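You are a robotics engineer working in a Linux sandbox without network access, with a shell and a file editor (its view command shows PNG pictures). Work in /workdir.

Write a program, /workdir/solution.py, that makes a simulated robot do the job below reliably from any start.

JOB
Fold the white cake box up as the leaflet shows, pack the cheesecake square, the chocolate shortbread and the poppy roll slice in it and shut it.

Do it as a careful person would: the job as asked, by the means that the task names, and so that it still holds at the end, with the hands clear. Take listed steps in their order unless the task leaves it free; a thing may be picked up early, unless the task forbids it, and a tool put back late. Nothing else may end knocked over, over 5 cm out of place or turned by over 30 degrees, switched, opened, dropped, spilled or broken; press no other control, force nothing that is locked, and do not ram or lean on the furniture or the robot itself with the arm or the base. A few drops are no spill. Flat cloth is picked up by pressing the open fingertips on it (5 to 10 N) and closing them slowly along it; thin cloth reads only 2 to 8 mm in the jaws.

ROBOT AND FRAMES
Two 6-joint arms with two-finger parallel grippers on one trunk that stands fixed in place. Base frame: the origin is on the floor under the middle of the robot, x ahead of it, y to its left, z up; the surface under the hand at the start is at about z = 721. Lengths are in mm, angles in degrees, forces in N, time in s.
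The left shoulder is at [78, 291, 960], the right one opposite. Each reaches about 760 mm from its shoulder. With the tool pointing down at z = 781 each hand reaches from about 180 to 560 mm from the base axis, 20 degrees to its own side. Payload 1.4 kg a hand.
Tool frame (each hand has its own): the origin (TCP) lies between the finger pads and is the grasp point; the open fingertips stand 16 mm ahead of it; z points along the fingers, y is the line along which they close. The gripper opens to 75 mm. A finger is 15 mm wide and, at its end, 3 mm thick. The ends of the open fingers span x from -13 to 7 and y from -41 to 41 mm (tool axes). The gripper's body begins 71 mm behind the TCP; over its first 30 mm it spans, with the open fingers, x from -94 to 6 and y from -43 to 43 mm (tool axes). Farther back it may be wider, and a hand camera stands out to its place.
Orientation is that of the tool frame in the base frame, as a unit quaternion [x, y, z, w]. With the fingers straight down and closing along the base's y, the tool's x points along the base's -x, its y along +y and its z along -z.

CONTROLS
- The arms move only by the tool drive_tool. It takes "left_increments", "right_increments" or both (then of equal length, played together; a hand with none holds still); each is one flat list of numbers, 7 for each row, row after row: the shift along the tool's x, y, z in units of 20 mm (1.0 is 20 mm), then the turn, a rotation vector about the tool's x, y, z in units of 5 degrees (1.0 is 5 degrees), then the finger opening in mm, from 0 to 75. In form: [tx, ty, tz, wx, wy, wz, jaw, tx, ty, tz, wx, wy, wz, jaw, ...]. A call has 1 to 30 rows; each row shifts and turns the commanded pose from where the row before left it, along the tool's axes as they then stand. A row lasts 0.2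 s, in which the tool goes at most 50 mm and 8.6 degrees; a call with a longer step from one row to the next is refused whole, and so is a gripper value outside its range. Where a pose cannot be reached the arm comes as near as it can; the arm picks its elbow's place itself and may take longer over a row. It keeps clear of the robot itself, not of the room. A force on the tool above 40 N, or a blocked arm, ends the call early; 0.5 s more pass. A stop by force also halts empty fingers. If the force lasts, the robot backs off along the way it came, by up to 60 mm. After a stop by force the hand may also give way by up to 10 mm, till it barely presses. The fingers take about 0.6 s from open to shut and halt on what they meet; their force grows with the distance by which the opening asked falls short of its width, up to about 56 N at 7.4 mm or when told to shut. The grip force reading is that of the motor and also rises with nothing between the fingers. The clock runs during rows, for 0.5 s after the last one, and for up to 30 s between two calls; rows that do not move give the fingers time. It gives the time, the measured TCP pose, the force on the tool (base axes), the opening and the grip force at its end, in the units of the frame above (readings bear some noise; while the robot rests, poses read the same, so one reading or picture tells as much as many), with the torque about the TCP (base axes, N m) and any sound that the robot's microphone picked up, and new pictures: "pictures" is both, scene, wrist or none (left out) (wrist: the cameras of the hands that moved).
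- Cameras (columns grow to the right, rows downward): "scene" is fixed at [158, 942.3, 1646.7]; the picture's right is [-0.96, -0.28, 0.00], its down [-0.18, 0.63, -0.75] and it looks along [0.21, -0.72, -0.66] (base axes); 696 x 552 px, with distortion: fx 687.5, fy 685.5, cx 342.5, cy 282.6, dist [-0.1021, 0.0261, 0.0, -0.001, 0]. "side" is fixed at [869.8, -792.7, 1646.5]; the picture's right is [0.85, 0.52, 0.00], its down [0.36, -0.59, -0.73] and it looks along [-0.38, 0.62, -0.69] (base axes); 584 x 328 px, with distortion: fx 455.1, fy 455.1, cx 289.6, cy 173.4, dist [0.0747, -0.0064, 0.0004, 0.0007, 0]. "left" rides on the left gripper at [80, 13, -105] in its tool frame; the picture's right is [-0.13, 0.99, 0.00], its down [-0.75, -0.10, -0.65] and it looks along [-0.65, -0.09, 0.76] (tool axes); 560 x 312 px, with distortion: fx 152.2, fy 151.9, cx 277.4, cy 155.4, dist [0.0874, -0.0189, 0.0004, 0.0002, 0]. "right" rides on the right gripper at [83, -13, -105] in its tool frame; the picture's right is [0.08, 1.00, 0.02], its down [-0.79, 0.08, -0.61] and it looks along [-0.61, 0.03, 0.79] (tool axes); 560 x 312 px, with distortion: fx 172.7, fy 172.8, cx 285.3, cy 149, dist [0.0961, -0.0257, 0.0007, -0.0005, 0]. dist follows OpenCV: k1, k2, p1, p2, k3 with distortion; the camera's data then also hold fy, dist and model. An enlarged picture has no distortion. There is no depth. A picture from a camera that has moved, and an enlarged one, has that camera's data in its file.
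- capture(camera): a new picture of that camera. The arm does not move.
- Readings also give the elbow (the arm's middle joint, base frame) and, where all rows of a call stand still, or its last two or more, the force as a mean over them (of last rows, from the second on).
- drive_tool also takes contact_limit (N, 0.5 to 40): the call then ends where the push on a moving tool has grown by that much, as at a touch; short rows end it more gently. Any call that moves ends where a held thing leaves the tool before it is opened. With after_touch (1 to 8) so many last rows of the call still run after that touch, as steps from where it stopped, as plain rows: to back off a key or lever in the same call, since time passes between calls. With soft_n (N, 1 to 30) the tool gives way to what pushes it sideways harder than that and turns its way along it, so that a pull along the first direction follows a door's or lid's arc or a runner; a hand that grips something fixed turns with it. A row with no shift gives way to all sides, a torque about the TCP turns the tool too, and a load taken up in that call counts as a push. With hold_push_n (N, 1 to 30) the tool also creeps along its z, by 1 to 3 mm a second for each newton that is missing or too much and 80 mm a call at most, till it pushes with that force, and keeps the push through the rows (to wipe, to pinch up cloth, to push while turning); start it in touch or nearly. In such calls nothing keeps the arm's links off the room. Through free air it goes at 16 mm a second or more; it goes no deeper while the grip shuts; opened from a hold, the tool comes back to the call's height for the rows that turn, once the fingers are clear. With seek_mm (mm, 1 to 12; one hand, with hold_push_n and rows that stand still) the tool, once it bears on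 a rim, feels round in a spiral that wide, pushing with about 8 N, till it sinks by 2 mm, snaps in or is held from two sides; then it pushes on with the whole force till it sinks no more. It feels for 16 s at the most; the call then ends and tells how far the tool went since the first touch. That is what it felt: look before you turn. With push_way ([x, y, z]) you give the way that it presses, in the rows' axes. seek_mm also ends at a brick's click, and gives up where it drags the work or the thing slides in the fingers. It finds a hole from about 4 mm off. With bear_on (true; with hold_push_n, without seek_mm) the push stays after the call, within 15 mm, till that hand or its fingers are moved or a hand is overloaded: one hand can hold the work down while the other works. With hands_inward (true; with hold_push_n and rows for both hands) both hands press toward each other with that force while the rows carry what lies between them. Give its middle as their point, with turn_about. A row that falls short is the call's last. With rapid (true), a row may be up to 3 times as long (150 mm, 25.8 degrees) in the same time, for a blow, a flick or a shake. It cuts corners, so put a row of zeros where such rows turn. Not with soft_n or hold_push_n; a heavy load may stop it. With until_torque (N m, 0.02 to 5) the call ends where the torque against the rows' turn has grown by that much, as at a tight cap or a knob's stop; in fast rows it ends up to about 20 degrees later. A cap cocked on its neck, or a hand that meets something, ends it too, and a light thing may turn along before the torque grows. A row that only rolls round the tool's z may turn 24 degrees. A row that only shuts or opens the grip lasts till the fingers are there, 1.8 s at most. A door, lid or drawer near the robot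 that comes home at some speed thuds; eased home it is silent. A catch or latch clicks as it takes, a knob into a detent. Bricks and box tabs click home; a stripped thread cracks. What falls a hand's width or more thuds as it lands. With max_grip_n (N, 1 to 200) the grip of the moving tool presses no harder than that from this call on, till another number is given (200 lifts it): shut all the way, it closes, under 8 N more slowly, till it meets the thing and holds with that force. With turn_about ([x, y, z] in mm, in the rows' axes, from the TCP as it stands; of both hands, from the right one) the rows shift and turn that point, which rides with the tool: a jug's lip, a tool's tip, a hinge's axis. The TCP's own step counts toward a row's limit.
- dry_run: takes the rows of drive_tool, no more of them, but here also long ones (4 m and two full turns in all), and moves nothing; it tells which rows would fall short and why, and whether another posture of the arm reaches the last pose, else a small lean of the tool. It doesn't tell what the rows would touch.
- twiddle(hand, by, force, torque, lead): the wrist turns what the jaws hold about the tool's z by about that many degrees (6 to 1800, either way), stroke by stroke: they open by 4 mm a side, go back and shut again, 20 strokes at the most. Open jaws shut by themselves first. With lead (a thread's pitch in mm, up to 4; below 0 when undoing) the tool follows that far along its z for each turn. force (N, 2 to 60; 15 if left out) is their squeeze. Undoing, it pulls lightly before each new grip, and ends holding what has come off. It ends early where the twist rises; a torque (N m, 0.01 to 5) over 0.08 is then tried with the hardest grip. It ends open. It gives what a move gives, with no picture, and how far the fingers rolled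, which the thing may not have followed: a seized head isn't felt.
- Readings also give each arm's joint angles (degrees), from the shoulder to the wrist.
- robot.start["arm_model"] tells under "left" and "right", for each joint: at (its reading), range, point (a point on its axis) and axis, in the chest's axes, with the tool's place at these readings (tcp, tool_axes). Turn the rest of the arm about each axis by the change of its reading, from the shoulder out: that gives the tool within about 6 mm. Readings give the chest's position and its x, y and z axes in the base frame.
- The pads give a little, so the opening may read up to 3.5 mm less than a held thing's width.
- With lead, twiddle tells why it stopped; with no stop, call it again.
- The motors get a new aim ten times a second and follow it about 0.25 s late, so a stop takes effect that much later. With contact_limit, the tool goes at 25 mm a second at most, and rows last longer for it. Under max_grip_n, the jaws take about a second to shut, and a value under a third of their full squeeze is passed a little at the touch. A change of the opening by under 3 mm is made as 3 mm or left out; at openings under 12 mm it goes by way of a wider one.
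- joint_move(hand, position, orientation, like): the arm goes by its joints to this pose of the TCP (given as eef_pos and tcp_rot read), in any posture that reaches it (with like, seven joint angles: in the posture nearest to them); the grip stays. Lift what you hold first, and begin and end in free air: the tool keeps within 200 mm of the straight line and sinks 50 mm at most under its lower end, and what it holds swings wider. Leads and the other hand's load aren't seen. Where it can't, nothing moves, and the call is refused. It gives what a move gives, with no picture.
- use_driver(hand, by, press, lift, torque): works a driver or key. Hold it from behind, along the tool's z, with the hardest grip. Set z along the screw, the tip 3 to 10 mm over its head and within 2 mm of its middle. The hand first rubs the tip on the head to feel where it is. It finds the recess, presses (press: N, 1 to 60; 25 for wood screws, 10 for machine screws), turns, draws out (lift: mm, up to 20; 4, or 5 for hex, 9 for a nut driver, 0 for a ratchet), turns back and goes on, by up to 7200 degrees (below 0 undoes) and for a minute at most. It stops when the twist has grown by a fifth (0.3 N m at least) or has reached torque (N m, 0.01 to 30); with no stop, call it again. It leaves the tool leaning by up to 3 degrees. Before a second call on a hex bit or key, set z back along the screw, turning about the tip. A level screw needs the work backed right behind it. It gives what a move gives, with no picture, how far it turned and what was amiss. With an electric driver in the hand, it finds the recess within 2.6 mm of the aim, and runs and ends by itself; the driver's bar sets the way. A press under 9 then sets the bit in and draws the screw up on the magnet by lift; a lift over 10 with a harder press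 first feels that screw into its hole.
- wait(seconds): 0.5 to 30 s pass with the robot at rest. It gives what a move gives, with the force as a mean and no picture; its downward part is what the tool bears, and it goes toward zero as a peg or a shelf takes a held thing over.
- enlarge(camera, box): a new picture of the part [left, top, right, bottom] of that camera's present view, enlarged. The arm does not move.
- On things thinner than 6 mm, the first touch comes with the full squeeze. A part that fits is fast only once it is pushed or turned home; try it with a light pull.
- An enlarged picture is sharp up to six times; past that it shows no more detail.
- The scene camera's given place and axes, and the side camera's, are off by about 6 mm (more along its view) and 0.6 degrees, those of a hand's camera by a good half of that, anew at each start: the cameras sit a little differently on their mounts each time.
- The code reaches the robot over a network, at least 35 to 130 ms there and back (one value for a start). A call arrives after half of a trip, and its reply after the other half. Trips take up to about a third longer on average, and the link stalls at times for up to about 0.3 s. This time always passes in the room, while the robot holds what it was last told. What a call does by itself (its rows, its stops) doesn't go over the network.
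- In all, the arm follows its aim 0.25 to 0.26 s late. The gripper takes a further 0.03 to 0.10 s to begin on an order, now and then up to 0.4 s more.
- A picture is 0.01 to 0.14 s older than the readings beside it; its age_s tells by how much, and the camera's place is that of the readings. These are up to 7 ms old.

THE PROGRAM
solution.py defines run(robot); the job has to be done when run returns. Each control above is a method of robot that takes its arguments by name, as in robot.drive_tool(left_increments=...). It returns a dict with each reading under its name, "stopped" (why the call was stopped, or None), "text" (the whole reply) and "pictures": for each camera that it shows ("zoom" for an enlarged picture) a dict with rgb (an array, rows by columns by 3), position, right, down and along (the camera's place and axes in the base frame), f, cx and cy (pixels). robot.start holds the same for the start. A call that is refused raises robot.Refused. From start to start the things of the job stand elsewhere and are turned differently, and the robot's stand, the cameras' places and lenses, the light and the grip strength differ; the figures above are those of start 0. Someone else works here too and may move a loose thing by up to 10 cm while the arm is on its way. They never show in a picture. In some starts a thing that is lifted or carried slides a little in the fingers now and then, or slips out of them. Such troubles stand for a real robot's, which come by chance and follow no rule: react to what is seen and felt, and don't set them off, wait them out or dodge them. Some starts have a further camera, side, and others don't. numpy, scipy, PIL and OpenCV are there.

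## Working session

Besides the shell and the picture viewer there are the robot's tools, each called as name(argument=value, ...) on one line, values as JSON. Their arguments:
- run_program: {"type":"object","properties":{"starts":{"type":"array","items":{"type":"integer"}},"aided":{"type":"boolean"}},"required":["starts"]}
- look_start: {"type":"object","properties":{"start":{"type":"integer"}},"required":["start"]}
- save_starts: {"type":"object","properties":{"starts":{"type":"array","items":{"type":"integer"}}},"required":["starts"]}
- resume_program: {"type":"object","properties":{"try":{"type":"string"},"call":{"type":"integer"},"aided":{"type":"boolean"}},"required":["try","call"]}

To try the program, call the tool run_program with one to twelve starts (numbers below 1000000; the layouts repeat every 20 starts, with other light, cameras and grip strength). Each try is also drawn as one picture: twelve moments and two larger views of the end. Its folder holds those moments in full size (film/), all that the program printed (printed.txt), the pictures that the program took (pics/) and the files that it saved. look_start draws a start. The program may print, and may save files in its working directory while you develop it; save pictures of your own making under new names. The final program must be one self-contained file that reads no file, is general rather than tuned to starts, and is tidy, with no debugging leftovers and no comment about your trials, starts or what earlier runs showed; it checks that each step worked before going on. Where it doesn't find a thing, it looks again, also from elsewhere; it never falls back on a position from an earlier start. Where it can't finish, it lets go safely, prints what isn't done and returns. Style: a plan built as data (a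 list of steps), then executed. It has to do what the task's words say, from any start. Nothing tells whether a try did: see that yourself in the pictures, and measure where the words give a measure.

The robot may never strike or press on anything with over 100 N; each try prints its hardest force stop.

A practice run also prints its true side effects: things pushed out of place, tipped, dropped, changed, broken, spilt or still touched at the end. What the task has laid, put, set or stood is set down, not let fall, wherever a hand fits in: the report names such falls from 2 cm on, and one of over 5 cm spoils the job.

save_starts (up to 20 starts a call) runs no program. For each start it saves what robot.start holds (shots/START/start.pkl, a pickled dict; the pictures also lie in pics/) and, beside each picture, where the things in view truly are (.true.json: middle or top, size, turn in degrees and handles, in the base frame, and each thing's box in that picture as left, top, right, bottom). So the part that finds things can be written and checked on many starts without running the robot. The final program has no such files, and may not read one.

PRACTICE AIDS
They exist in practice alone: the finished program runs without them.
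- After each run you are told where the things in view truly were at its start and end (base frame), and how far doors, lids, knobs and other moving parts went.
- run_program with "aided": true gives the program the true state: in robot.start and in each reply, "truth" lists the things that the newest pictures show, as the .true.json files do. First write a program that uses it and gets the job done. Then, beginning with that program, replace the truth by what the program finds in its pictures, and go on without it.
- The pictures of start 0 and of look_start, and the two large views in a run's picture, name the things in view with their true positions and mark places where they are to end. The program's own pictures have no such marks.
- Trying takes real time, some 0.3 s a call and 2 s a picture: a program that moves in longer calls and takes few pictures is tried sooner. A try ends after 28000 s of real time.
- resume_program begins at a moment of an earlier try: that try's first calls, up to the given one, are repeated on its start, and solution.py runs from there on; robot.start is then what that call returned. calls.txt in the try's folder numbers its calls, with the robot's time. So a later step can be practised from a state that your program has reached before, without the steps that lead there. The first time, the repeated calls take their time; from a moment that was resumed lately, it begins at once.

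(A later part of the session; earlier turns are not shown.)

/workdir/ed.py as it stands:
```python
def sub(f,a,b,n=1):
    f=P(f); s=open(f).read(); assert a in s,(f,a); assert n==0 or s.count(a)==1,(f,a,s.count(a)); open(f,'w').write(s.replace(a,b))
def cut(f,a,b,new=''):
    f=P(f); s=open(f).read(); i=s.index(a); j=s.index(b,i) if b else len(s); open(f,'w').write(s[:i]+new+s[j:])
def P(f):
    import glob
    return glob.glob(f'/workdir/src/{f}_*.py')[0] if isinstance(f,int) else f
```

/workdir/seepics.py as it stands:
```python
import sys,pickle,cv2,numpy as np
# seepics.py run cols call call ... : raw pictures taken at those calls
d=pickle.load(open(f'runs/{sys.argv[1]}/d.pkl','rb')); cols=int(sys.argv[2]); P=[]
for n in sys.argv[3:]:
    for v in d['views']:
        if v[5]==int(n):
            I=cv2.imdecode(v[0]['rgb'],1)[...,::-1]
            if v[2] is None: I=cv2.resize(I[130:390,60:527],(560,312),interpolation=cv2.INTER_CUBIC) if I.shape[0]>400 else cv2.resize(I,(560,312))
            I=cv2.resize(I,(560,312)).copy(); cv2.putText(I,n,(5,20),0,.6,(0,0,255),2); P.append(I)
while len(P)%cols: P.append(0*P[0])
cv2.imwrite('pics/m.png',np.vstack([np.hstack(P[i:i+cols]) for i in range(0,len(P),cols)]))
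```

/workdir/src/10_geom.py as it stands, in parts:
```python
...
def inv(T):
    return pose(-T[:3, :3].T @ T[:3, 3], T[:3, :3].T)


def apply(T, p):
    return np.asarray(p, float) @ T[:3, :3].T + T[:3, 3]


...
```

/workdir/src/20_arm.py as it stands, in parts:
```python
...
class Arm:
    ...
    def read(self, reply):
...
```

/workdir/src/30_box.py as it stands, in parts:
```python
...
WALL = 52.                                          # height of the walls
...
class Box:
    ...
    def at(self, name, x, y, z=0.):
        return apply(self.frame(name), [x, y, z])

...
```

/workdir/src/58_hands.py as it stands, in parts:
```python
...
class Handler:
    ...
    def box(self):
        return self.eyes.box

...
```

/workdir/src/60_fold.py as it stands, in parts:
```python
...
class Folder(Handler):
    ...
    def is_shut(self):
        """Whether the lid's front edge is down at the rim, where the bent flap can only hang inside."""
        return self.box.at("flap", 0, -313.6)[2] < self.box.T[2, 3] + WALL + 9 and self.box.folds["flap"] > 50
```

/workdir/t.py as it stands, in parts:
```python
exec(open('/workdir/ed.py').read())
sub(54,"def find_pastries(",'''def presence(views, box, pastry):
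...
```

run_program(starts=[69,71,72,74,76,85], aided=true)

```text
start 69: the program ran to its end; ended at 1109 s after 748 calls; force stops 0; side effects: none; picture: runs/059_start69/film.png
truly, at the start (base frame, mm): white cake box middle [313.0, 30.0, 724.0], turned -163.0 degrees; cheesecake square middle [511.0, -47.0, 736.0], turned -121.0 degrees; white cake box inside top [313.0, 29.0, 725.0], turned -163.0 degrees; chocolate shortbread middle [483.0, 66.0, 736.0], turned -83.0 degrees; poppy roll slice middle [454.0, 216.0, 736.0], turned -22.0 degrees; white cake box back wall middle [347.0, -80.0, 724.0], turned to -0.0 degrees (shut 90.0, open 0.0); white cake box left front ear middle [385.0, 174.0, 724.0], turned to -0.0 degrees (shut 90.0, open 0.0); white cake box wall top middle [270.0, 168.0, 724.0], turned to -0.0 degrees (shut 90.0, open 0.0); white cake box right back ear middle [240.0, -113.0, 724.0], turned to 0.0 degrees (shut 90.0, open 0.0); white cake box front wall middle [278.0, 141.0, 724.0], turned to -0.0 degrees (shut 90.0, open 0.0); white cake box inner wall middle [262.0, 194.0, 724.0], turned to -0.0 degrees (shut 90.0, open 0.0); white cake box lid middle [380.0, -187.0, 724.0], turned to 0.0 degrees (shut 90.0, open 0.0); white cake box right side middle [206.0, -3.0, 724.0], turned to -0.0 degrees (shut 90.0, open 0.0); white cake box right lid wing middle [283.0, -222.0, 724.0], turned to 0.0 degrees (shut 90.0, open 0.0); white cake box left back ear middle [453.0, -47.0, 724.0], turned to -0.0 degrees (shut 90.0, open 0.0); white cake box left side middle [420.0, 63.0, 724.0], turned to -0.0 degrees (shut 90.0, open 0.0)
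truly, at the end (base frame, mm): white cake box middle [311.0, 151.0, 724.0], turned -162.0 degrees; cheesecake square middle [357.0, 132.0, 736.0], turned -73.0 degrees; white cake box inside top [311.0, 150.0, 725.0], turned -162.0 degrees; chocolate shortbread middle [287.0, 105.0, 736.0], turned -70.0 degrees; poppy roll slice middle [299.0, 181.0, 736.0], turned -116.0 degrees; white cake box wall top middle [285.0, 235.0, 776.0], turned to 87.9 degrees (shut 90.0, open 0.0); white cake box front wall middle [284.0, 237.0, 750.0], turned to 89.5 degrees (shut 90.0, open 0.0); white cake box inner wall middle [285.0, 232.0, 751.0], turned to 91.3 degrees (shut 90.0, open 0.0); white cake box right front ear middle [231.0, 218.0, 750.0], turned to 89.6 degrees (shut 90.0, open 0.0); fork middle [367.0, -502.0, 769.0], turned 29.0 degrees; white cake box left side middle [393.0, 177.0, 750.0], turned to 90.3 degrees (shut 90.0, open 0.0); white cake box right side middle [229.0, 125.0, 750.0], turned to 90.2 degrees (shut 90.0, open 0.0); white cake box lid flap middle [408.0, -155.0, 756.0], turned to 66.7 degrees (shut 90.0, open 0.0); white cake box right lid wing middle [305.0, -92.0, 750.0], turned to 99.2 degrees (shut 90.0, open 0.0); leaflet middle [552.0, 406.0, 856.0], turned 105.0 degrees; white cake box left back ear middle [393.0, 86.0, 750.0], turned to 90.0 degrees (shut 90.0, open 0.0)
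truly, parts that move: white cake box back wall turns from 90 (shut) to 0 (open) degrees: -0 at the start, -21 to 86.5 on the way, -0 at the end; white cake box left front ear turns from 90 (shut) to 0 (open) degrees: -0 at the start, -23.7 to 158.9 on the way, 89.6 at the end; white cake box wall top turns from 90 (shut) to 0 (open) degrees: -0 at the start, -0 to 101.4 on the way, 87.9 at the end; white cake box right back ear turns from 90 (shut) to 0 (open) degrees: 0 at the start, -21 to 159.3 on the way, 92.4 at the end; white cake box front wall turns from 90 (shut) to 0 (open) degrees: -0 at the start, -0 to 90.3 on the way, 89.5 at the end; white cake box inner wall turns from 90 (shut) to 0 (open) degrees: -0 at the start, -0 to 106.7 on the way, 91.3 at the end; white cake box lid turns from 90 (shut) to 0 (open) degrees: 0 at the start, -1.8 to 18.3 on the way, 3.5 at the end; white cake box right side turns from 90 (shut) to 0 (open) degrees: -0 at the start, -0 to 149.8 on the way, 90.2 at the end
Trouble on trying to prise the far side off the table: out of reach
Trouble on trying to pack the cheesecake square: the box has moved
The box is folded, packed and shut.

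start 71: the program ran to its end; ended at 1027 s after 732 calls; force stops 1, the hardest at 40 N; side effects: none; picture: runs/059_start71/film.png
truly, at the start (base frame, mm): white cake box middle [291.0, 139.0, 721.0], turned -172.0 degrees; cheesecake square middle [519.0, 40.0, 734.0], turned -83.0 degrees; white cake box inside top [291.0, 138.0, 722.0], turned -172.0 degrees; chocolate shortbread middle [495.0, 227.0, 733.0], turned 104.0 degrees; poppy roll slice middle [523.0, -107.0, 731.0], turned -107.0 degrees; white cake box back wall middle [306.0, 25.0, 721.0], turned to -0.0 degrees (shut 90.0, open 0.0); white cake box lid middle [321.0, -86.0, 721.0], turned to 0.0 degrees (shut 90.0, open 0.0); white cake box right lid wing middle [219.0, -104.0, 721.0], turned to 0.0 degrees (shut 90.0, open 0.0); white cake box right back ear middle [195.0, 11.0, 721.0], turned to 0.0 degrees (shut 90.0, open 0.0); white cake box left lid wing middle [424.0, -77.0, 721.0], turned to 0.0 degrees (shut 90.0, open 0.0); white cake box left back ear middle [417.0, 40.0, 721.0], turned to 0.0 degrees (shut 90.0, open 0.0); white cake box lid flap middle [335.0, -193.0, 721.0], turned to 0.0 degrees (shut 90.0, open 0.0); white cake box right side middle [180.0, 125.0, 721.0], turned to 0.0 degrees (shut 90.0, open 0.0); white cake box front wall middle [276.0, 254.0, 721.0], turned to -0.0 degrees (shut 90.0, open 0.0); white cake box wall top middle [272.0, 282.0, 721.0], turned to -0.0 degrees (shut 90.0, open 0.0); white cake box left side middle [402.0, 154.0, 721.0], turned to 0.0 degrees (shut 90.0, open 0.0)
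truly, at the end (base frame, mm): white cake box middle [339.0, 57.0, 721.0], turned -180.0 degrees; cheesecake square middle [376.0, 25.0, 734.0], turned -93.0 degrees; white cake box inside top [339.0, 55.0, 722.0], turned -180.0 degrees; chocolate shortbread middle [301.0, 24.0, 733.0], turned 87.0 degrees; poppy roll slice middle [332.0, 88.0, 733.0], turned -33.0 degrees; fork middle [273.0, -471.0, 766.0], turned 7.0 degrees; white cake box lid flap middle [339.0, -266.0, 741.0], turned to 66.3 degrees (shut 90.0, open 0.0); white cake box right lid wing middle [259.0, -175.0, 742.0], turned to 97.6 degrees (shut 90.0, open 0.0); white cake box wall top middle [339.0, 144.0, 773.0], turned to 88.4 degrees (shut 90.0, open 0.0); white cake box right front ear middle [282.0, 144.0, 746.0], turned to 89.6 degrees (shut 90.0, open 0.0); white cake box lid middle [339.0, -171.0, 721.0], turned to -0.1 degrees (shut 90.0, open 0.0); white cake box front wall middle [339.0, 146.0, 747.0], turned to 89.5 degrees (shut 90.0, open 0.0); white cake box inner wall middle [339.0, 141.0, 748.0], turned to 90.8 degrees (shut 90.0, open 0.0); white cake box left lid wing middle [428.0, -175.0, 741.0], turned to 71.2 degrees (shut 90.0, open 0.0); white cake box left front ear middle [395.0, 144.0, 746.0], turned to 89.6 degrees (shut 90.0, open 0.0); white cake box right side middle [253.0, 57.0, 747.0], turned to 91.4 degrees (shut 90.0, open 0.0)
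truly, parts that move: white cake box back wall turns from 90 (shut) to 0 (open) degrees: -0 at the start, -5.7 to 32 on the way, 0 at the end; white cake box lid turns from 90 (shut) to 0 (open) degrees: 0 at the start, -2.9 to 11.9 on the way, -0.1 at the end; white cake box right lid wing turns from 90 (shut) to 0 (open) degrees: 0 at the start, 0 to 166.3 on the way, 97.6 at the end; white cake box right back ear turns from 90 (shut) to 0 (open) degrees: 0 at the start, -28.2 to 158.5 on the way, 91.6 at the end; white cake box left lid wing turns from 90 (shut) to 0 (open) degrees: 0 at the start, 0 to 167.2 on the way, 71.2 at the end; white cake box left back ear turns from 90 (shut) to 0 (open) degrees: 0 at the start, -27.6 to 159.9 on the way, 92.3 at the end; white cake box lid flap turns from 90 (shut) to 0 (open) degrees: 0 at the start, 0 to 120.3 on the way, 66.3 at the end; white cake box right side turns from 90 (shut) to 0 (open) degrees: 0 at the start, 0 to 153 on the way, 91.4 at the end
Trouble on trying to prise the near side off the table: stopped in row 1 (left hand): the force on the tool passed its limit at 40 N (the readings are from after the stop); the commanded pose is now the measured one
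Trouble on trying to pack the chocolate shortbread: the chocolate shortbread has moved
Trouble on trying to pack the chocolate shortbread: the chocolate shortbread has moved
Trouble on trying to pack the chocolate shortbread: the chocolate shortbread has moved
The box is folded, packed and shut.

start 72: the program ran to its end; ended at 1015 s after 674 calls; force stops 0; side effects: none; picture: runs/059_start72/film.png
truly, at the start (base frame, mm): white cake box middle [369.0, 17.0, 722.0], turned 175.0 degrees; cheesecake square middle [599.0, 23.0, 734.0], turned -178.0 degrees; white cake box inside top [369.0, 16.0, 723.0], turned 175.0 degrees; chocolate shortbread middle [590.0, 114.0, 732.0], turned -84.0 degrees; poppy roll slice middle [575.0, -102.0, 732.0], turned -52.0 degrees; white cake box back wall middle [359.0, -98.0, 722.0], turned to -0.0 degrees (shut 90.0, open 0.0); white cake box lid middle [350.0, -210.0, 722.0], turned to 0.0 degrees (shut 90.0, open 0.0); white cake box right back ear middle [248.0, -88.0, 722.0], turned to 0.0 degrees (shut 90.0, open 0.0); white cake box right lid wing middle [247.0, -205.0, 722.0], turned to 0.0 degrees (shut 90.0, open 0.0); white cake box right front ear middle [268.0, 142.0, 722.0], turned to -0.0 degrees (shut 90.0, open 0.0); white cake box right side middle [257.0, 26.0, 722.0], turned to 0.0 degrees (shut 90.0, open 0.0); white cake box front wall middle [379.0, 132.0, 722.0], turned to -0.0 degrees (shut 90.0, open 0.0); white cake box left lid wing middle [452.0, -222.0, 722.0], turned to 0.0 degrees (shut 90.0, open 0.0); white cake box left back ear middle [471.0, -107.0, 722.0], turned to 0.0 degrees (shut 90.0, open 0.0); white cake box lid flap middle [341.0, -317.0, 722.0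], turned to 0.0 degrees (shut 90.0, open 0.0); white cake box wall top middle [381.0, 161.0, 722.0], turned to -0.0 degrees (shut 90.0, open 0.0)
truly, at the end (base frame, mm): white cake box middle [368.0, 158.0, 722.0], turned -179.0 degrees; cheesecake square middle [406.0, 127.0, 734.0], turned -180.0 degrees; white cake box inside top [368.0, 157.0, 723.0], turned -179.0 degrees; chocolate shortbread middle [340.0, 126.0, 732.0], turned -90.0 degrees; poppy roll slice middle [360.0, 190.0, 732.0], turned 3.0 degrees; white cake box wall top middle [366.0, 245.0, 774.0], turned to 88.2 degrees (shut 90.0, open 0.0); white cake box right front ear middle [310.0, 244.0, 747.0], turned to 89.6 degrees (shut 90.0, open 0.0); white cake box front wall middle [366.0, 248.0, 748.0], turned to 89.5 degrees (shut 90.0, open 0.0); white cake box inner wall middle [366.0, 242.0, 748.0], turned to 90.9 degrees (shut 90.0, open 0.0); white cake box right side middle [283.0, 156.0, 748.0], turned to 91.4 degrees (shut 90.0, open 0.0); white cake box left front ear middle [422.0, 246.0, 747.0], turned to 89.6 degrees (shut 90.0, open 0.0); white cake box lid flap middle [374.0, -165.0, 742.0], turned to 66.4 degrees (shut 90.0, open 0.0); fork middle [376.0, -560.0, 766.0], turned 7.0 degrees; white cake box left side middle [453.0, 159.0, 748.0], turned to 91.4 degrees (shut 90.0, open 0.0); white cake box right lid wing middle [293.0, -75.0, 742.0], turned to 98.2 degrees (shut 90.0, open 0.0); white cake box right back ear middle [312.0, 70.0, 747.0], turned to 91.8 degrees (shut 90.0, open 0.0)
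truly, parts that move: white cake box back wall turns from 90 (shut) to 0 (open) degrees: -0 at the start, -6.5 to 31.9 on the way, 0 at the end; white cake box lid turns from 90 (shut) to 0 (open) degrees: 0 at the start, -3 to 11.2 on the way, -0 at the end; white cake box right back ear turns from 90 (shut) to 0 (open) degrees: 0 at the start, -18.3 to 158.5 on the way, 91.8 at the end; white cake box right lid wing turns from 90 (shut) to 0 (open) degrees: 0 at the start, 0 to 167.2 on the way, 98.2 at the end; white cake box right front ear turns from 90 (shut) to 0 (open) degrees: -0 at the start, -17.8 to 160.1 on the way, 89.6 at the end; white cake box right side turns from 90 (shut) to 0 (open) degrees: 0 at the start, 0 to 148.7 on the way, 91.4 at the end; white cake box front wall turns from 90 (shut) to 0 (open) degrees: -0 at the start, -0 to 90.5 on the way, 89.5 at the end; white cake box left lid wing turns from 90 (shut) to 0 (open) degrees: 0 at the start, 0 to 166.8 on the way, 97.7 at the end
Trouble on trying to pack the poppy roll slice: stopped in row 6 (right hand): the held thing left the tool; the commanded pose is now the measured one
The box is folded, packed and shut.

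start 74: the program ran to its end; ended at 1219 s after 801 calls; force stops 0; side effects: none; picture: runs/059_start74/film.png
truly, at the start (base frame, mm): white cake box middle [285.0, 33.0, 718.0], turned 175.0 degrees; cheesecake square middle [354.0, -326.0, 729.0], turned 157.0 degrees; white cake box inside top [285.0, 32.0, 719.0], turned 175.0 degrees; chocolate shortbread middle [449.0, -127.0, 729.0], turned 170.0 degrees; poppy roll slice middle [483.0, 89.0, 727.0], turned -56.0 degrees; white cake box front wall middle [296.0, 148.0, 718.0], turned to -0.0 degrees (shut 90.0, open 0.0); white cake box wall top middle [299.0, 176.0, 718.0], turned to -0.0 degrees (shut 90.0, open 0.0); white cake box left front ear middle [407.0, 138.0, 718.0], turned to -0.0 degrees (shut 90.0, open 0.0); white cake box left side middle [397.0, 22.0, 718.0], turned to 0.0 degrees (shut 90.0, open 0.0); white cake box inner wall middle [301.0, 204.0, 718.0], turned to -0.0 degrees (shut 90.0, open 0.0); white cake box back wall middle [274.0, -82.0, 718.0], turned to -0.0 degrees (shut 90.0, open 0.0); white cake box lid middle [263.0, -194.0, 718.0], turned to 0.0 degrees (shut 90.0, open 0.0); white cake box right front ear middle [185.0, 160.0, 718.0], turned to -0.0 degrees (shut 90.0, open 0.0); white cake box right side middle [173.0, 44.0, 718.0], turned to 0.0 degrees (shut 90.0, open 0.0); white cake box left back ear middle [385.0, -92.0, 718.0], turned to 0.0 degrees (shut 90.0, open 0.0); white cake box left lid wing middle [366.0, -207.0, 718.0], turned to 0.0 degrees (shut 90.0, open 0.0)
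truly, at the end (base frame, mm): white cake box middle [351.0, 138.0, 718.0], turned 173.0 degrees; cheesecake square middle [383.0, 94.0, 731.0], turned 174.0 degrees; white cake box inside top [350.0, 136.0, 719.0], turned 173.0 degrees; chocolate shortbread middle [313.0, 107.0, 729.0], turned 172.0 degrees; poppy roll slice middle [353.0, 169.0, 729.0], turned -41.0 degrees; white cake box right front ear middle [305.0, 232.0, 745.0], turned to 89.6 degrees (shut 90.0, open 0.0); white cake box wall top middle [362.0, 224.0, 771.0], turned to 85.9 degrees (shut 90.0, open 0.0); white cake box front wall middle [362.0, 227.0, 745.0], turned to 89.5 degrees (shut 90.0, open 0.0); white cake box inner wall middle [362.0, 222.0, 745.0], turned to 93.3 degrees (shut 90.0, open 0.0); white cake box lid flap middle [309.0, -181.0, 747.0], turned to 67.2 degrees (shut 90.0, open 0.0); white cake box right side middle [265.0, 149.0, 745.0], turned to 89.1 degrees (shut 90.0, open 0.0); white cake box left front ear middle [418.0, 217.0, 744.0], turned to 89.6 degrees (shut 90.0, open 0.0); white cake box right lid wing middle [241.0, -80.0, 743.0], turned to 97.2 degrees (shut 90.0, open 0.0); white cake box left side middle [436.0, 126.0, 745.0], turned to 90.7 degrees (shut 90.0, open 0.0); white cake box right back ear middle [281.0, 60.0, 745.0], turned to 92.0 degrees (shut 90.0, open 0.0); white cake box lid middle [321.0, -88.0, 722.0], turned to 2.6 degrees (shut 90.0, open 0.0)
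truly, parts that move: white cake box front wall turns from 90 (shut) to 0 (open) degrees: -0 at the start, -0 to 90.3 on the way, 89.5 at the end; white cake box wall top turns from 90 (shut) to 0 (open) degrees: -0 at the start, -0 to 101.6 on the way, 85.9 at the end; white cake box left front ear turns from 90 (shut) to 0 (open) degrees: -0 at the start, -29.5 to 159.9 on the way, 89.6 at the end; white cake box left side turns from 90 (shut) to 0 (open) degrees: 0 at the start, 0 to 153.7 on the way, 90.7 at the end; white cake box inner wall turns from 90 (shut) to 0 (open) degrees: -0 at the start, -0 to 106.5 on the way, 93.3 at the end; white cake box back wall turns from 90 (shut) to 0 (open) degrees: -0 at the start, -5.8 to 0.4 on the way, 0 at the end; white cake box lid turns from 90 (shut) to 0 (open) degrees: 0 at the start, -1.8 to 17.3 on the way, 2.6 at the end; white cake box right front ear turns from 90 (shut) to 0 (open) degrees: -0 at the start, -17.1 to 159.5 on the way, 89.6 at the end
Trouble on trying to pack the cheesecake square: stopped in row 11 (right hand): the held thing left the tool; the commanded pose is now the measured one
Trouble on trying to pack the chocolate shortbread: there is no room for it
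Trouble on trying to pack the chocolate shortbread: the chocolate shortbread is not to be seen
Trouble on trying to pack the poppy roll slice: stopped in row 7 (left hand): the held thing left the tool; the commanded pose is now the measured one
The box is folded, packed and shut.

start 76: the program ran to its end; ended at 1058 s after 698 calls; force stops 0; side effects: none; picture: runs/059_start76/film.png
truly, at the start (base frame, mm): white cake box middle [301.0, -9.0, 721.0], turned 166.0 degrees; cheesecake square middle [494.0, 203.0, 732.0], turned -166.0 degrees; white cake box inside top [301.0, -10.0, 722.0], turned 166.0 degrees; chocolate shortbread middle [518.0, 101.0, 731.0], turned -164.0 degrees; poppy roll slice middle [534.0, -28.0, 732.0], turned -141.0 degrees; white cake box back wall middle [273.0, -122.0, 721.0], turned to -0.0 degrees (shut 90.0, open 0.0); white cake box left back ear middle [381.0, -148.0, 721.0], turned to 0.0 degrees (shut 90.0, open 0.0); white cake box left side middle [410.0, -37.0, 721.0], turned to -0.0 degrees (shut 90.0, open 0.0); white cake box inner wall middle [343.0, 157.0, 721.0], turned to -0.0 degrees (shut 90.0, open 0.0); white cake box wall top middle [336.0, 130.0, 721.0], turned to -0.0 degrees (shut 90.0, open 0.0); white cake box right back ear middle [165.0, -93.0, 721.0], turned to 0.0 degrees (shut 90.0, open 0.0); white cake box front wall middle [329.0, 103.0, 721.0], turned to -0.0 degrees (shut 90.0, open 0.0); white cake box lid middle [245.0, -230.0, 721.0], turned to 0.0 degrees (shut 90.0, open 0.0); white cake box right side middle [192.0, 18.0, 721.0], turned to 0.0 degrees (shut 90.0, open 0.0); white cake box left lid wing middle [344.0, -259.0, 721.0], turned to 0.0 degrees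 (shut 90.0, open 0.0); white cake box right front ear middle [221.0, 131.0, 721.0], turned to -0.0 degrees (shut 90.0, open 0.0)
truly, at the end (base frame, mm): white cake box middle [357.0, 145.0, 721.0], turned -176.0 degrees; cheesecake square middle [391.0, 119.0, 733.0], turned -177.0 degrees; white cake box inside top [357.0, 144.0, 722.0], turned -176.0 degrees; chocolate shortbread middle [323.0, 108.0, 731.0], turned -178.0 degrees; poppy roll slice middle [349.0, 171.0, 732.0], turned 136.0 degrees; white cake box wall top middle [351.0, 233.0, 773.0], turned to 86.8 degrees (shut 90.0, open 0.0); white cake box right front ear middle [295.0, 229.0, 746.0], turned to 89.6 degrees (shut 90.0, open 0.0); white cake box front wall middle [351.0, 235.0, 747.0], turned to 89.5 degrees (shut 90.0, open 0.0); white cake box inner wall middle [351.0, 230.0, 747.0], turned to 92.4 degrees (shut 90.0, open 0.0); white cake box left front ear middle [408.0, 236.0, 746.0], turned to 89.6 degrees (shut 90.0, open 0.0); white cake box lid flap middle [379.0, -174.0, 753.0], turned to 68.1 degrees (shut 90.0, open 0.0); white cake box right side middle [272.0, 139.0, 747.0], turned to 90.9 degrees (shut 90.0, open 0.0); fork middle [270.0, -555.0, 766.0], turned 4.0 degrees; white cake box right lid wing middle [293.0, -90.0, 747.0], turned to 98.5 degrees (shut 90.0, open 0.0); white cake box left side middle [443.0, 151.0, 747.0], turned to 90.6 degrees (shut 90.0, open 0.0); white cake box right back ear middle [305.0, 55.0, 746.0], turned to 91.7 degrees (shut 90.0, open 0.0)
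truly, parts that move: white cake box back wall turns from 90 (shut) to 0 (open) degrees: -0 at the start, -7.1 to 1.2 on the way, -0 at the end; white cake box left back ear turns from 90 (shut) to 0 (open) degrees: 0 at the start, -26.5 to 158.1 on the way, 91.8 at the end; white cake box left side turns from 90 (shut) to 0 (open) degrees: -0 at the start, -0 to 151.9 on the way, 90.6 at the end; white cake box inner wall turns from 90 (shut) to 0 (open) degrees: -0 at the start, -0 to 107.3 on the way, 92.4 at the end; white cake box wall top turns from 90 (shut) to 0 (open) degrees: -0 at the start, -0 to 101.4 on the way, 86.8 at the end; white cake box right back ear turns from 90 (shut) to 0 (open) degrees: 0 at the start, -17.3 to 157.8 on the way, 91.7 at the end; white cake box front wall turns from 90 (shut) to 0 (open) degrees: -0 at the start, -0 to 90.3 on the way, 89.5 at the end; white cake box lid turns from 90 (shut) to 0 (open) degrees: 0 at the start, -2.2 to 18.6 on the way, 3.7 at the end
Trouble on trying to pack the cheesecake square: the cheesecake square has moved
The box is folded, packed and shut.

start 85: the program ran to its end; ended at 1402 s after 947 calls; force stops 0; side effects: none; picture: runs/059_start85/film.png
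truly, at the start (base frame, mm): white cake box middle [418.0, -66.0, 721.0], turned 171.0 degrees; cheesecake square middle [598.0, 92.0, 734.0], turned -85.0 degrees; white cake box inside top [418.0, -67.0, 722.0], turned 171.0 degrees; chocolate shortbread middle [497.0, 199.0, 730.0], turned 73.0 degrees; poppy roll slice middle [683.0, -8.0, 733.0], turned -28.0 degrees; white cake box right side middle [308.0, -49.0, 721.0], turned to 0.0 degrees (shut 90.0, open 0.0); white cake box right back ear middle [290.0, -162.0, 721.0], turned to 0.0 degrees (shut 90.0, open 0.0); white cake box right front ear middle [326.0, 66.0, 721.0], turned to -0.0 degrees (shut 90.0, open 0.0); white cake box back wall middle [400.0, -180.0, 721.0], turned to -0.0 degrees (shut 90.0, open 0.0); leaflet middle [245.0, 747.0, 853.0], turned 130.0 degrees; white cake box right lid wing middle [280.0, -279.0, 721.0], turned to 0.0 degrees (shut 90.0, open 0.0); white cake box front wall middle [437.0, 48.0, 721.0], turned to -0.0 degrees (shut 90.0, open 0.0); white cake box lid middle [383.0, -291.0, 721.0], turned to -0.0 degrees (shut 90.0, open 0.0); white cake box wall top middle [441.0, 76.0, 721.0], turned to -0.0 degrees (shut 90.0, open 0.0); leaflet middle [559.0, 371.0, 853.0], turned 130.0 degrees; white cake box inner wall middle [445.0, 104.0, 721.0], turned to -0.0 degrees (shut 90.0, open 0.0)
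truly, at the end (base frame, mm): white cake box middle [368.0, 68.0, 721.0], turned -175.0 degrees; cheesecake square middle [408.0, 47.0, 734.0], turned -86.0 degrees; white cake box inside top [368.0, 67.0, 722.0], turned -175.0 degrees; chocolate shortbread middle [346.0, 31.0, 732.0], turned 92.0 degrees; poppy roll slice middle [369.0, 105.0, 733.0], turned 38.0 degrees; white cake box lid flap middle [397.0, -251.0, 753.0], turned to 67.4 degrees (shut 90.0, open 0.0); white cake box right lid wing middle [310.0, -168.0, 747.0], turned to 98.2 degrees (shut 90.0, open 0.0); white cake box wall top middle [360.0, 156.0, 773.0], turned to 86.1 degrees (shut 90.0, open 0.0); white cake box right front ear middle [303.0, 150.0, 747.0], turned to 89.6 degrees (shut 90.0, open 0.0); white cake box front wall middle [360.0, 158.0, 747.0], turned to 89.5 degrees (shut 90.0, open 0.0); white cake box inner wall middle [360.0, 153.0, 748.0], turned to 93.0 degrees (shut 90.0, open 0.0); white cake box lid middle [389.0, -158.0, 727.0], turned to 3.8 degrees (shut 90.0, open 0.0); white cake box left front ear middle [417.0, 161.0, 747.0], turned to 89.6 degrees (shut 90.0, open 0.0); white cake box left lid wing middle [475.0, -153.0, 747.0], turned to 79.0 degrees (shut 90.0, open 0.0); white cake box right side middle [282.0, 61.0, 747.0], turned to 89.5 degrees (shut 90.0, open 0.0); leaflet middle [559.0, 372.0, 853.0], turned 130.0 degrees
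truly, parts that move: white cake box right side turns from 90 (shut) to 0 (open) degrees: 0 at the start, 0 to 149.3 on the way, 89.5 at the end; white cake box right back ear turns from 90 (shut) to 0 (open) degrees: 0 at the start, -20 to 159.7 on the way, 91.8 at the end; white cake box right front ear turns from 90 (shut) to 0 (open) degrees: -0 at the start, -19.5 to 158.7 on the way, 89.6 at the end; white cake box back wall turns from 90 (shut) to 0 (open) degrees: -0 at the start, -6.1 to 1 on the way, -0 at the end; white cake box right lid wing turns from 90 (shut) to 0 (open) degrees: 0 at the start, 0 to 167.2 on the way, 98.2 at the end; white cake box front wall turns from 90 (shut) to 0 (open) degrees: -0 at the start, -0 to 90.5 on the way, 89.5 at the end; white cake box lid turns from 90 (shut) to 0 (open) degrees: -0 at the start, -2.4 to 18.6 on the way, 3.8 at the end; white cake box wall top turns from 90 (shut) to 0 (open) degrees: -0 at the start, -0 to 102.1 on the way, 86.1 at the end
Trouble on trying to pack the chocolate shortbread: the chocolate shortbread has moved
Trouble on trying to pack the chocolate shortbread: the chocolate shortbread has moved
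Trouble on trying to pack the chocolate shortbread: the chocolate shortbread has moved
Trouble on trying to pack the chocolate shortbread: the chocolate shortbread has moved
Trouble on trying to pack the poppy roll slice: out of reach
Trouble on trying to pack the poppy roll slice: there is no room for it
Trouble on trying to pack the poppy roll slice: there is no room for it
Trouble on trying to pack the poppy roll slice: there is no room for it
Trouble on trying to pack the poppy roll slice: there is no room for it
Trouble on trying to pack the poppy roll slice: there is no room for it
Trouble on trying to pack the poppy roll slice: there is no room for it
Stopped, since 7 tries to pack the poppy roll slice have failed. Not done: pack the poppy roll slice
```

```bash
cd /workdir && python3 - <<'E'
exec(open('/workdir/ed.py').read())
cut(60,'''        return self.box.at("flap", 0, -313.6)[2]''',None,'''        _, ahead, height = apply(inv(self.box.T), self.box.at("flap", 0, -313.6))
        return ahead > 60 and height < WALL + 9 and self.box.folds["flap"] > 50
''')
E
for s in 71 85; do n=$(grep -m1 "pack the" runs/059_start$s/log.txt | cut -d' ' -f1 | tr -d '#'); ./lg 059_start$s $n | sed 's/fe[FN]-[0-9] *//g' | cut -c1-520; done
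```

```text
059_start71 #588 box[347,149,721]y4t0 beF=92 fl=66 |wF+26
#588 pack cheesecake square #591 |wF+26 pack L (48 180) 36 (35 -35) 90 #596 |wF+26 inspect 100 [-6.8 0.7 0. ] -0.6 53.1 #616 chee[38,-31,13] |wF+26 #619 |wF+26
#619 pack chocolate shortbread #622 |wF+26 merit 8.7 pack L (46 180) 16 (-35 -35) 90 #626 |[-0.7 2. 0.2]wF+26 inspect 29.2 [-0.7 0.7 0. ] -1.8 45.8 PRINT Trouble on trying to pack chocolate shortbread: chocolate shortbread has moved gone [chocolate shortbread] found chocolate shortbread [502.9 222.3 721.5] #633 |wF+26
#633 pack chocolate shortbread #636 |wF+26 merit 8.8 pack L (44 180) 16 (-35 -35) 90 #640 |wF+26 inspect 31.2 [-0.9 -1.1 0. ] 1.2 45.9 PRINT Trouble on trying to pack chocolate shortbread: chocolate shortbread has moved gone [chocolate shortbread] found chocolate shortbread [502.4 222.4 721.5] #647 |[-2.3 1.2 0.2]wF+26
#647 pack chocolate shortbread #650 |[-2.1 1.1 0.2]wF+26 merit 8 pack L (46 180) 12 (-35 -35) 90 #654 |[-2. 2.4 0.2]wF+26 inspect 29.2 [2.6 0.1 0. ] -1.1 46.2 PRINT Trouble on trying to pack chocolate shortbread: chocolate shortbread has moved gone [chocolate shortbread] found chocolate shortbread [502.9 222.5 721.5] #661 |wF+26
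#661 pack chocolate shortbread #664 |wF+26 #668 |wF+26 move 7.9 [347. 48. -1.] #677 box[339,57,721]y0t0 chee[37,-32,13] |wF+26 merit 10.7 pack L (48 180) 8 (-35 -35) 90 #681 |wF+26 inspect 87.5 [-1.6 -1. 0. ] 0.5 47.3 #699 choc[-38,-33,12] |wF+26 #702 |wF+26
#702 pack poppy roll slice #705 |wF+26 merit 14.5 pack R (24 180) 24 (0 31) 0 #710 |wF+26 inspect 100 [-1.3 -1.3 0. ] -0 48.6 #728 popp[-7,31,12] |wF+26 #731 |wF+26 PRINT The box is folded packed and shut.
END 732 box[339,57,721]y0t0 sF=91 sN=91 feF=90 feN=90 beF=92 beN=92 fw=90 wt=88 iw=91 wF=71 wN=98 fl=66 chee[37,-32,13] choc[-38,-33,12] popp[-7,31,12] t1026
059_start85 #725 box[320,130,723]y20t1 beN=92 fl=68 |wF+20
#725 pack cheesecake square #728 |wF+20 merit 10 pack L (36 180) 36 (35 -35) 90 #733 |[-2.6 9.2 0.3]wF+21 inspect 95.7 [-5.2 1.7 0. ] -0.1 53.1 #751 box[320,130,721]y20t0 bw=0 chee[38,-24,13] |[-0.5 3. 0.5]wF+21 #754 |wF+21
#754 pack chocolate shortbread #757 |wF+21 merit 10.6 pack L (32 180) 4 (-35 -35) 90 #761 |wF+22 inspect 97.9 [14.5 8. 0. ] 14.7 48 PRINT Trouble on trying to pack chocolate shortbread: chocolate shortbread has moved #768 |wF+22
#768 pack chocolate shortbread #771 |wF+22 #775 |wF+22 move 5.7 [367. 169. -0.] #784 box[366,172,721]y0t0 sN=90 chee[37,-23,13] |wF+22 merit 11.1 pack L (46 90) 24 (-35 -35) 90 #788 |[-6.7 -0.2 0.4]wF+21 inspect 0 [0. 0. 0.] 0 48 PRINT Trouble on trying to pack chocolate shortbread: chocolate shortbread has moved gone [chocolate shortbread] found chocolate shortbread [511.7 203.7 720.1] #795 |[-3.4 -2.1 0.2]wF+21
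#795 pack chocolate shortbread #798 |[-3.4 -1.8 0.2]wF+21 merit 9.4 pack L (44 180) 24 (-35 -35) 90 #802 |[-5.5 -0.4 0.3]wF+21 inspect 6.2 [ 7.6 -0.5 0. ] 0.2 46 PRINT Trouble on trying to pack chocolate shortbread: chocolate shortbread has moved gone [chocolate shortbread] found chocolate shortbread [511.7 208.2 720.1] #809 |[-3.3 2.1 0.2]wF+21
#809 pack chocolate shortbread #812 |[-3.4 2.1 0.2]wF+21 merit 9.1 pack L (46 180) 24 (-35 -35) 90 #816 |[-6.1 -0.7 0.3]wF+21 inspect 0 [0. 0. 0.] 0 46.1 PRINT Trouble on trying to pack chocolate shortbread: chocolate shortbread has moved gone [chocolate shortbread] found chocolate shortbread [511.2 203.7 720.1] #823 |[-3.6 -2.1 0.2]wF+21
#823 pack chocolate shortbread #826 |[-3.6 -2. 0.2]wF+21 #830 |wF+21 move 7.1 [366. 62. 4.] #839 box[368,68,721]y5t0 fl=67 chee[37,-24,13] |wF+21 merit 11.6 pack L (48 90) 28 (-35 -35) 90 #843 |wF+21 inspect 93.6 [-5.5 4.2 0. ] 2.1 46.9 #862 choc[-25,-35,11] |wF+21 #865 |wF+21
#865 pack poppy roll slice #868 |wF+21 merit 10.4 pack R (50 216) 40 (0 31) 0 #873 |wF+21 inspect 89.6 [-0.9 0.3 0. ] -0 57.4 PRINT Trouble on trying to pack poppy roll slice: out of reach gone [poppy roll slice] #897 chee[38,-24,13] popp[4,37,12] |[-1.7 2.9 0.1]wt-4 wF+21
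#897 pack poppy roll slice gone [poppy roll slice] found poppy roll slice [ 81.3 690.8 720.1] #900 |[-1.9 3.1 0.2]wt-4 wF+21 PRINT Trouble on trying to pack poppy roll slice: there is no room for it #905 |[-1.8 2.9 0.2]wt-5 wF+21
#905 pack poppy roll slice #908 |[-1.6 2.6 0.1]wt-5 wF+21 PRINT Trouble on trying to pack poppy roll slice: there is no room for it #913 |[-1.8 2.9 0.1]wt-5 wF+21
#913 pack poppy roll slice #916 |[-1.6 2.5 0.1]wt-5 wF+21 PRINT Trouble on trying to pack poppy roll slice: there is no room for it #921 |[-1.7 2.6 0.1]wt-6 wF+20
#921 pack poppy roll slice #924 |[-1.8 2.7 0.1]wt-6 wF+20 PRINT Trouble on trying to pack poppy roll slice: there is no room for it #929 |[-1.5 2.2 0.1]wt-6 wF+20
#929 pack poppy roll slice #932 |[-1.6 2.5 0.1]wt-7 wF+20 PRINT Trouble on trying to pack poppy roll slice: there is no room for it #937 |[-1.8 2.7 0.1]wt-7 wF+20
#937 pack poppy roll slice #940 |[-1.5 2.1 0.1]wt-7 wF+20 PRINT Trouble on trying to pack poppy roll slice: there is no room for it #945 |[-1.8 2.2 0.1]wt-7 wF+20 PRINT Stopped since 7 tries to pack poppy roll slice have failed. Not done: pack poppy roll slice
END 947 box[368,68,721]y5t0 sF=90 sN=90 feF=90 feN=90 beF=92 beN=92 fw=90 wt=86 iw=93 lid=4 wF=79 wN=98 fl=67 chee[38,-24,13] choc[-25,-35,11] popp[4,37,12] t1402
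```

```bash
cd /workdir && for s in 71 85; do grep -n "wF=\|^#.*wing\|^#.*flap" runs/059_start$s/log.txt | sed 's/fe[FN]-[0-9] *//g' | cut -c1-150 | tail -22; echo; done; ./lg 059_start85 873 897 t | cut -c1-200; python3 seepics.py 059_start85 3 789 803 817 844 895 897;
```

```text
335:    #426 r[98 -252 11] e[-1 4 3] w44.6 box[354,142,721]y-3t0 wF=70  
337:  look#430 box[354,142,721]y-3t0 wF=70 |
338:#430 crease the far wing square cpu36
344:    #437 r[49 -244 12] e[5 0 3] w31.4 wF=140  
345:    #438 r[44 -242 8] e[-3 2 1] w13.6 wF=167  
346:    #440 r[68 -246 6] e[0 -2 1] w74.8 box[354,143,721]y-3t0 wF=98  
348:  look#444 box[354,143,721]y-3t0 wF=98 |
349:#444 prise the near wing off the table cpu37
365:#462 prise the near wing off the table cpu38
381:#480 stand the near wing up cpu39
393:#494 crease the near wing square cpu40
405:#508 prise the flap off the table cpu41
413:    #516 r[-15 -317 2] e[12 -1 1] w74.4 box[359,160,721]y1t0 wF=84  
414:    #517 r[-10 -316 0] e[17 0 1] w74.8 wF=78  
416:    #519 r[4 -313 13] e[13 -1 0] w61.4 box[361,160,721]y1t0 wF=44 fl=2  
417:    #521 r[-6 -318 10] e[3 1 5] w75.0 box[360,161,721]y0t0 wF=70 fl=1  
418:    #522 r[-9 -319 69] e[0 -0 -1] w75.0 wF=71  
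419:  look#525 box[360,161,721]y0t0 wF=71 |wF+26
420:#525 prise the flap off the table cpu42
435:#542 prise the flap off the table cpu43
462:#574 stand the flap up cpu47
592:END 732 box[339,57,721]y0t0 sF=91 sN=91 feF=90 feN=90 beF=92 beN=92 fw=90 wt=88 iw=91 wF=71 wN=98 fl=66 chee[37,-32,13] choc[-38,-33,12] popp[-7,3

414:    #515 r[72 -242 9] e[5 2 4] w74.9 wF=98  
416:  look#519 box[363,148,723]y-1t1 bw=-5 wF=98 |[-1.8  5.   0.6]
417:#519 prise the near wing off the table cpu53
443:#551 prise the near wing off the table cpu56
471:#585 stand the near wing up cpu59
483:#599 crease the near wing square cpu60
495:#613 prise the flap off the table cpu61
510:    #632 r[43 -327 25] e[2 4 8] w74.9 bw=-4 wF=100  
511:    #633 r[39 -326 23] e[-1 5 20] w74.6 wF=104  
512:    #634 r[39 -310 7] e[-2 9 5] w74.9 box[370,139,723]y4t1 bw=-5 wF=143  
513:    #635 r[38 -309 2] e[-1 0 2] w74.9 box[369,141,723]y5t1 wF=156  
516:    #638 r[37 -303 14] e[-1 0 2] w58.5 wF=160  
517:    #640 r[38 -308 10] e[0 3 5] w74.9 box[370,141,723]y5t1 wF=149  
518:    #641 r[37 -308 66] e[-2 3 -4] w74.9 wF=98  
520:#644 prise the flap off the table cpu64
530:    #655 r[-7 -315 14] e[19 -3 2] w61.4 box[370,147,723]y6t1 wF=69  
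531:    #657 r[-19 -314 12] e[7 5 7] w74.6 box[369,148,723]y5t1 wF=79  
533:  look#661 box[369,148,723]y5t1 wF=79 |[-2.1  1.3  0.5]wF+19
534:#661 prise the flap off the table cpu65
549:#678 prise the flap off the table cpu66
577:#711 stand the flap up cpu68
772:END 947 box[368,68,721]y5t0 sF=90 sN=90 feF=90 feN=90 beF=92 beN=92 fw=90 wt=86 iw=93 lid=4 wF=79 wN=98 fl=67 chee[38,-24,13] choc[-25,-35,11] pop

059_start85 #873 |wF+21 inspect 89.6 [-0.9 0.3 0. ] -0 57.4
#875 r[317 -99 46] e[4 2 9] w74.6
#876 r[311 -101 34] e[-2 -0 -3] w74.6
#877 r[313 -99 38] e[0 2 1] w74.6
#878 r[313 -99 11] e[-0 2 2] w74.6
#879 r[315 -98 11] e[2 2 2] w74.6
#880 r[310 -100 5] e[-3 1 -4] w74.6
#881 r[317 -98 16] e[4 3 7] w52.3 g2
#882 r[13 30 90] e[13 -5 -7] w47.8 g6 popp[13,21,80]
#883 r[-1 33 89] e[-1 -1 -8] w47.8 g5 popp[-1,25,79]
#884 r[-0 35 97] e[-0 1 -0] w47.8 g5 popp[0,27,87]
#888 r[7 43 20] e[7 11 12] w47.8 g5 chee[38,-24,13] popp[8,38,13]
#889 r[8 44 22] e[8 12 13] w58 popp[9,39,12] {R hand OOR: "row 1 (row 1: arm cant take that pose from this posture; short by 0 mm and 3 degrees)"} PRINT Trouble on trying to pack poppy roll slice: out
#892 l[-81 278 187] e[0 -0 0] w52.5 popp[8,39,12]
#893 r[8 44 22] e[0 -0 0] w58
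#894 r[3 30 91] e[-5 -1 -6] w58 popp[4,37,12] gone [poppy roll slice] #897 chee[38,-24,13] popp[4,37,12] |[-1.7 2.9 0.1]wt-4 wF+21
#897 pack poppy roll slice gone [poppy roll slice] found poppy roll slice [ 81.3 690.8 720.1]
```

View /workdir/pics/m.png

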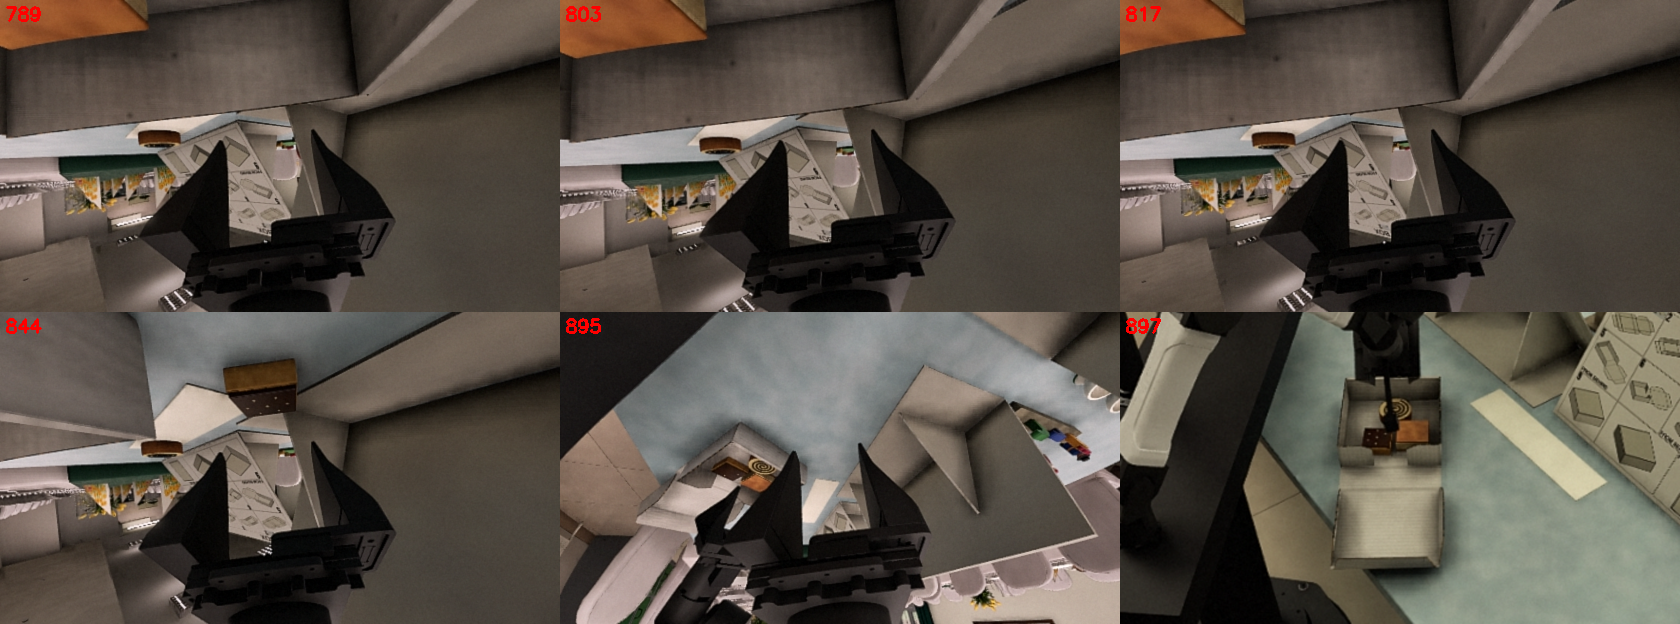

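```bash
cd /workdir && ./lg 059_start71 508 519 t | sed 's/fe[FN]-[0-9] *//g'| cut -c1-150;  ./lg 059_start85 644 657 t | sed 's/fe[FN]-[0-9] *//g'| cut -c1-150; grep -h -B7 "OOR" runs/059_start69/log.txt | cut -c1-230;  grep -h -B6 "passed its limit" runs/059_start71/log.txt | cut -c1-170; grep -n "def sight" -A22 src/30_box.py; cat src/35_room.py | head -30
```

```text
059_start71 #508 wN=98 |
#508 prise flap table [(R (0.35 -1 20))]
#509 r[-24 -331 70] e[-1 -0 2] w74.4 #512 |
#513 r[-29 -332 20] e[-0 -1 2] w74.4
#514 r[-29 -332 6] e[0 -1 2] w74.4
#515 r[-27 -316 4] e[2 2 1] w74.4 box[359,159,721]y1t0
#516 r[-15 -317 2] e[12 -1 1] w74.4 box[359,160,721]y1t0 wF=84
#517 r[-10 -316 0] e[17 0 1] w74.8 wF=78
#518 r[-9 -317 0] e[18 -1 1] w70 g7 box[359,159,721]y1t0
#519 r[4 -313 13] e[13 -1 0] w61.4 box[361,160,721]y1t0 wF=44 fl=2
059_start85 #644 box[370,141,723]y5t1 bw=-5 |
#644 prise flap table [(R (0.35 -1 15))]
#645 r[-24 -327 66] e[-1 3 -2] w74.9
#649 r[-28 -327 19] e[2 4 2] w74.9
#650 r[-29 -327 5] e[0 4 2] w74.9
#651 r[-26 -316 5] e[3 2 2] w74.9 box[370,146,723]y5t1
#652 r[-26 -316 2] e[0 0 2] w74.9 box[370,147,723]y5t1 fl=0
#653 r[-25 -316 1] e[1 0 3] w74.6
#654 r[-26 -317 1] e[1 -1 3] w70.5 g11 fl=1
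#655 r[-7 -315 14] e[19 -3 2] w61.4 box[370,147,723]y6t1 wF=69
#657 r[-19 -314 12] e[7 5 7] w74.6 box[369,148,723]y5t1 wF=79
    #57 r[-167 -339 191] e[2 -0 2] w74.9  
cal [314.1  38.1 727.2  18.8] ['cheesecake square', 'chocolate shortbread', 'poppy roll slice']
  look#60 box[313,30,724]y17t0 |
#60 prise the far side off the table cpu13
    #61 l[-5 -53 77] e[-0 1 -0] w74.9  
    #65 l[-4 -54 2] e[0 -1 2] w74.9  
    #66 l[-5 -52 1] e[-1 2 -1] w74.9  
    #67 l[-30 10 2] e[9 -23 -0] w74.9 box[288,63,724]y16t0  {'left hand OOR': "row 11 (row 11: the arm would meet the robot's body; short by 5.0 mm and 0.0 degrees)"}
  look#159 |[-2.2  1.1  0.1]
    #160 l[-111 35 18] e[-1 -1 1] w75.0  
    #161 l[-111 36 5] e[-2 -0 1] w75.0  
    #162 l[-97 35 5] e[-0 -1 2] w75.0  
    #163 l[-97 36 2] e[0 0 2] w75.0  
    #164 l[-99 35 2] e[-2 -1 3] w75.0  
    #165 l[-102 43 9] e[-5 8 10] w72.0 box[353,145,721]y1t0  {'stopped': 'stopped in row 1 (left hand): the force on the tool passed its limit at 40 N (the readings are f
PRINT Trouble on trying to prise the near side off the table: stopped in row 1 (left hand): the force on the tool passed its limit at 40 N (the readings are from after th
133:    def sight(self, eye, points):
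134-        """How far each point lies behind each panel as seen from an eye; nan beside the panel."""
135-        frames = np.array([inv(self.frame(name)) for name in PANELS])
136-        a = (frames[:, :3, :3] @ eye + frames[:, :3, 3])[:, None]
137-        rays = (points - eye) @ np.swapaxes(frames[:, :3, :3], 1, 2)
138-        t = -a[..., 2] / (rays[..., 2] + 1e-9)
139-        hit = (t > 0) & (panel_at(a + t[..., None] * rays) == np.arange(len(frames))[:, None])
140-        return np.where(hit, (1 - t) * np.linalg.norm(points - eye, axis=1), np.nan)
141-
142-
143-FLAT = Box(np.eye(4))
144-
145-


# ---------------------------------------------------------------- the room

CELL = 4.                                           # millimetres to a cell of the table's map
GROUND = np.stack(np.meshgrid(np.arange(0, 860, CELL), np.arange(-700, 760, CELL), [0.], indexing="ij"), -1)[:, :, 0]
LEVELS = np.arange(0, 400, 8.)
SHELF = vec(-200, -440, 795), vec(168, 440, 925)    # what the arms must leave to the robot's body
CHEST = 112.                                        # how far ahead the hands must stay at any height


def cells(points):
    """The map's indices under some points."""
    index = np.clip(np.rint((points - GROUND[0, 0])[..., :2] / CELL), 0, np.array(GROUND.shape[:2]) - 1)
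    return tuple(np.moveaxis(index.astype(int), -1, 0))


def disc(radius):
    return cv2.getStructuringElement(cv2.MORPH_ELLIPSE, (2 * int(radius) + 1,) * 2)


def around(point):
    """Each cell's distance from a point."""
    return np.linalg.norm((GROUND - point)[..., :2], axis=-1)


def from_shelf(points):
    return np.linalg.norm(points - np.clip(points, *SHELF), axis=-1)
```

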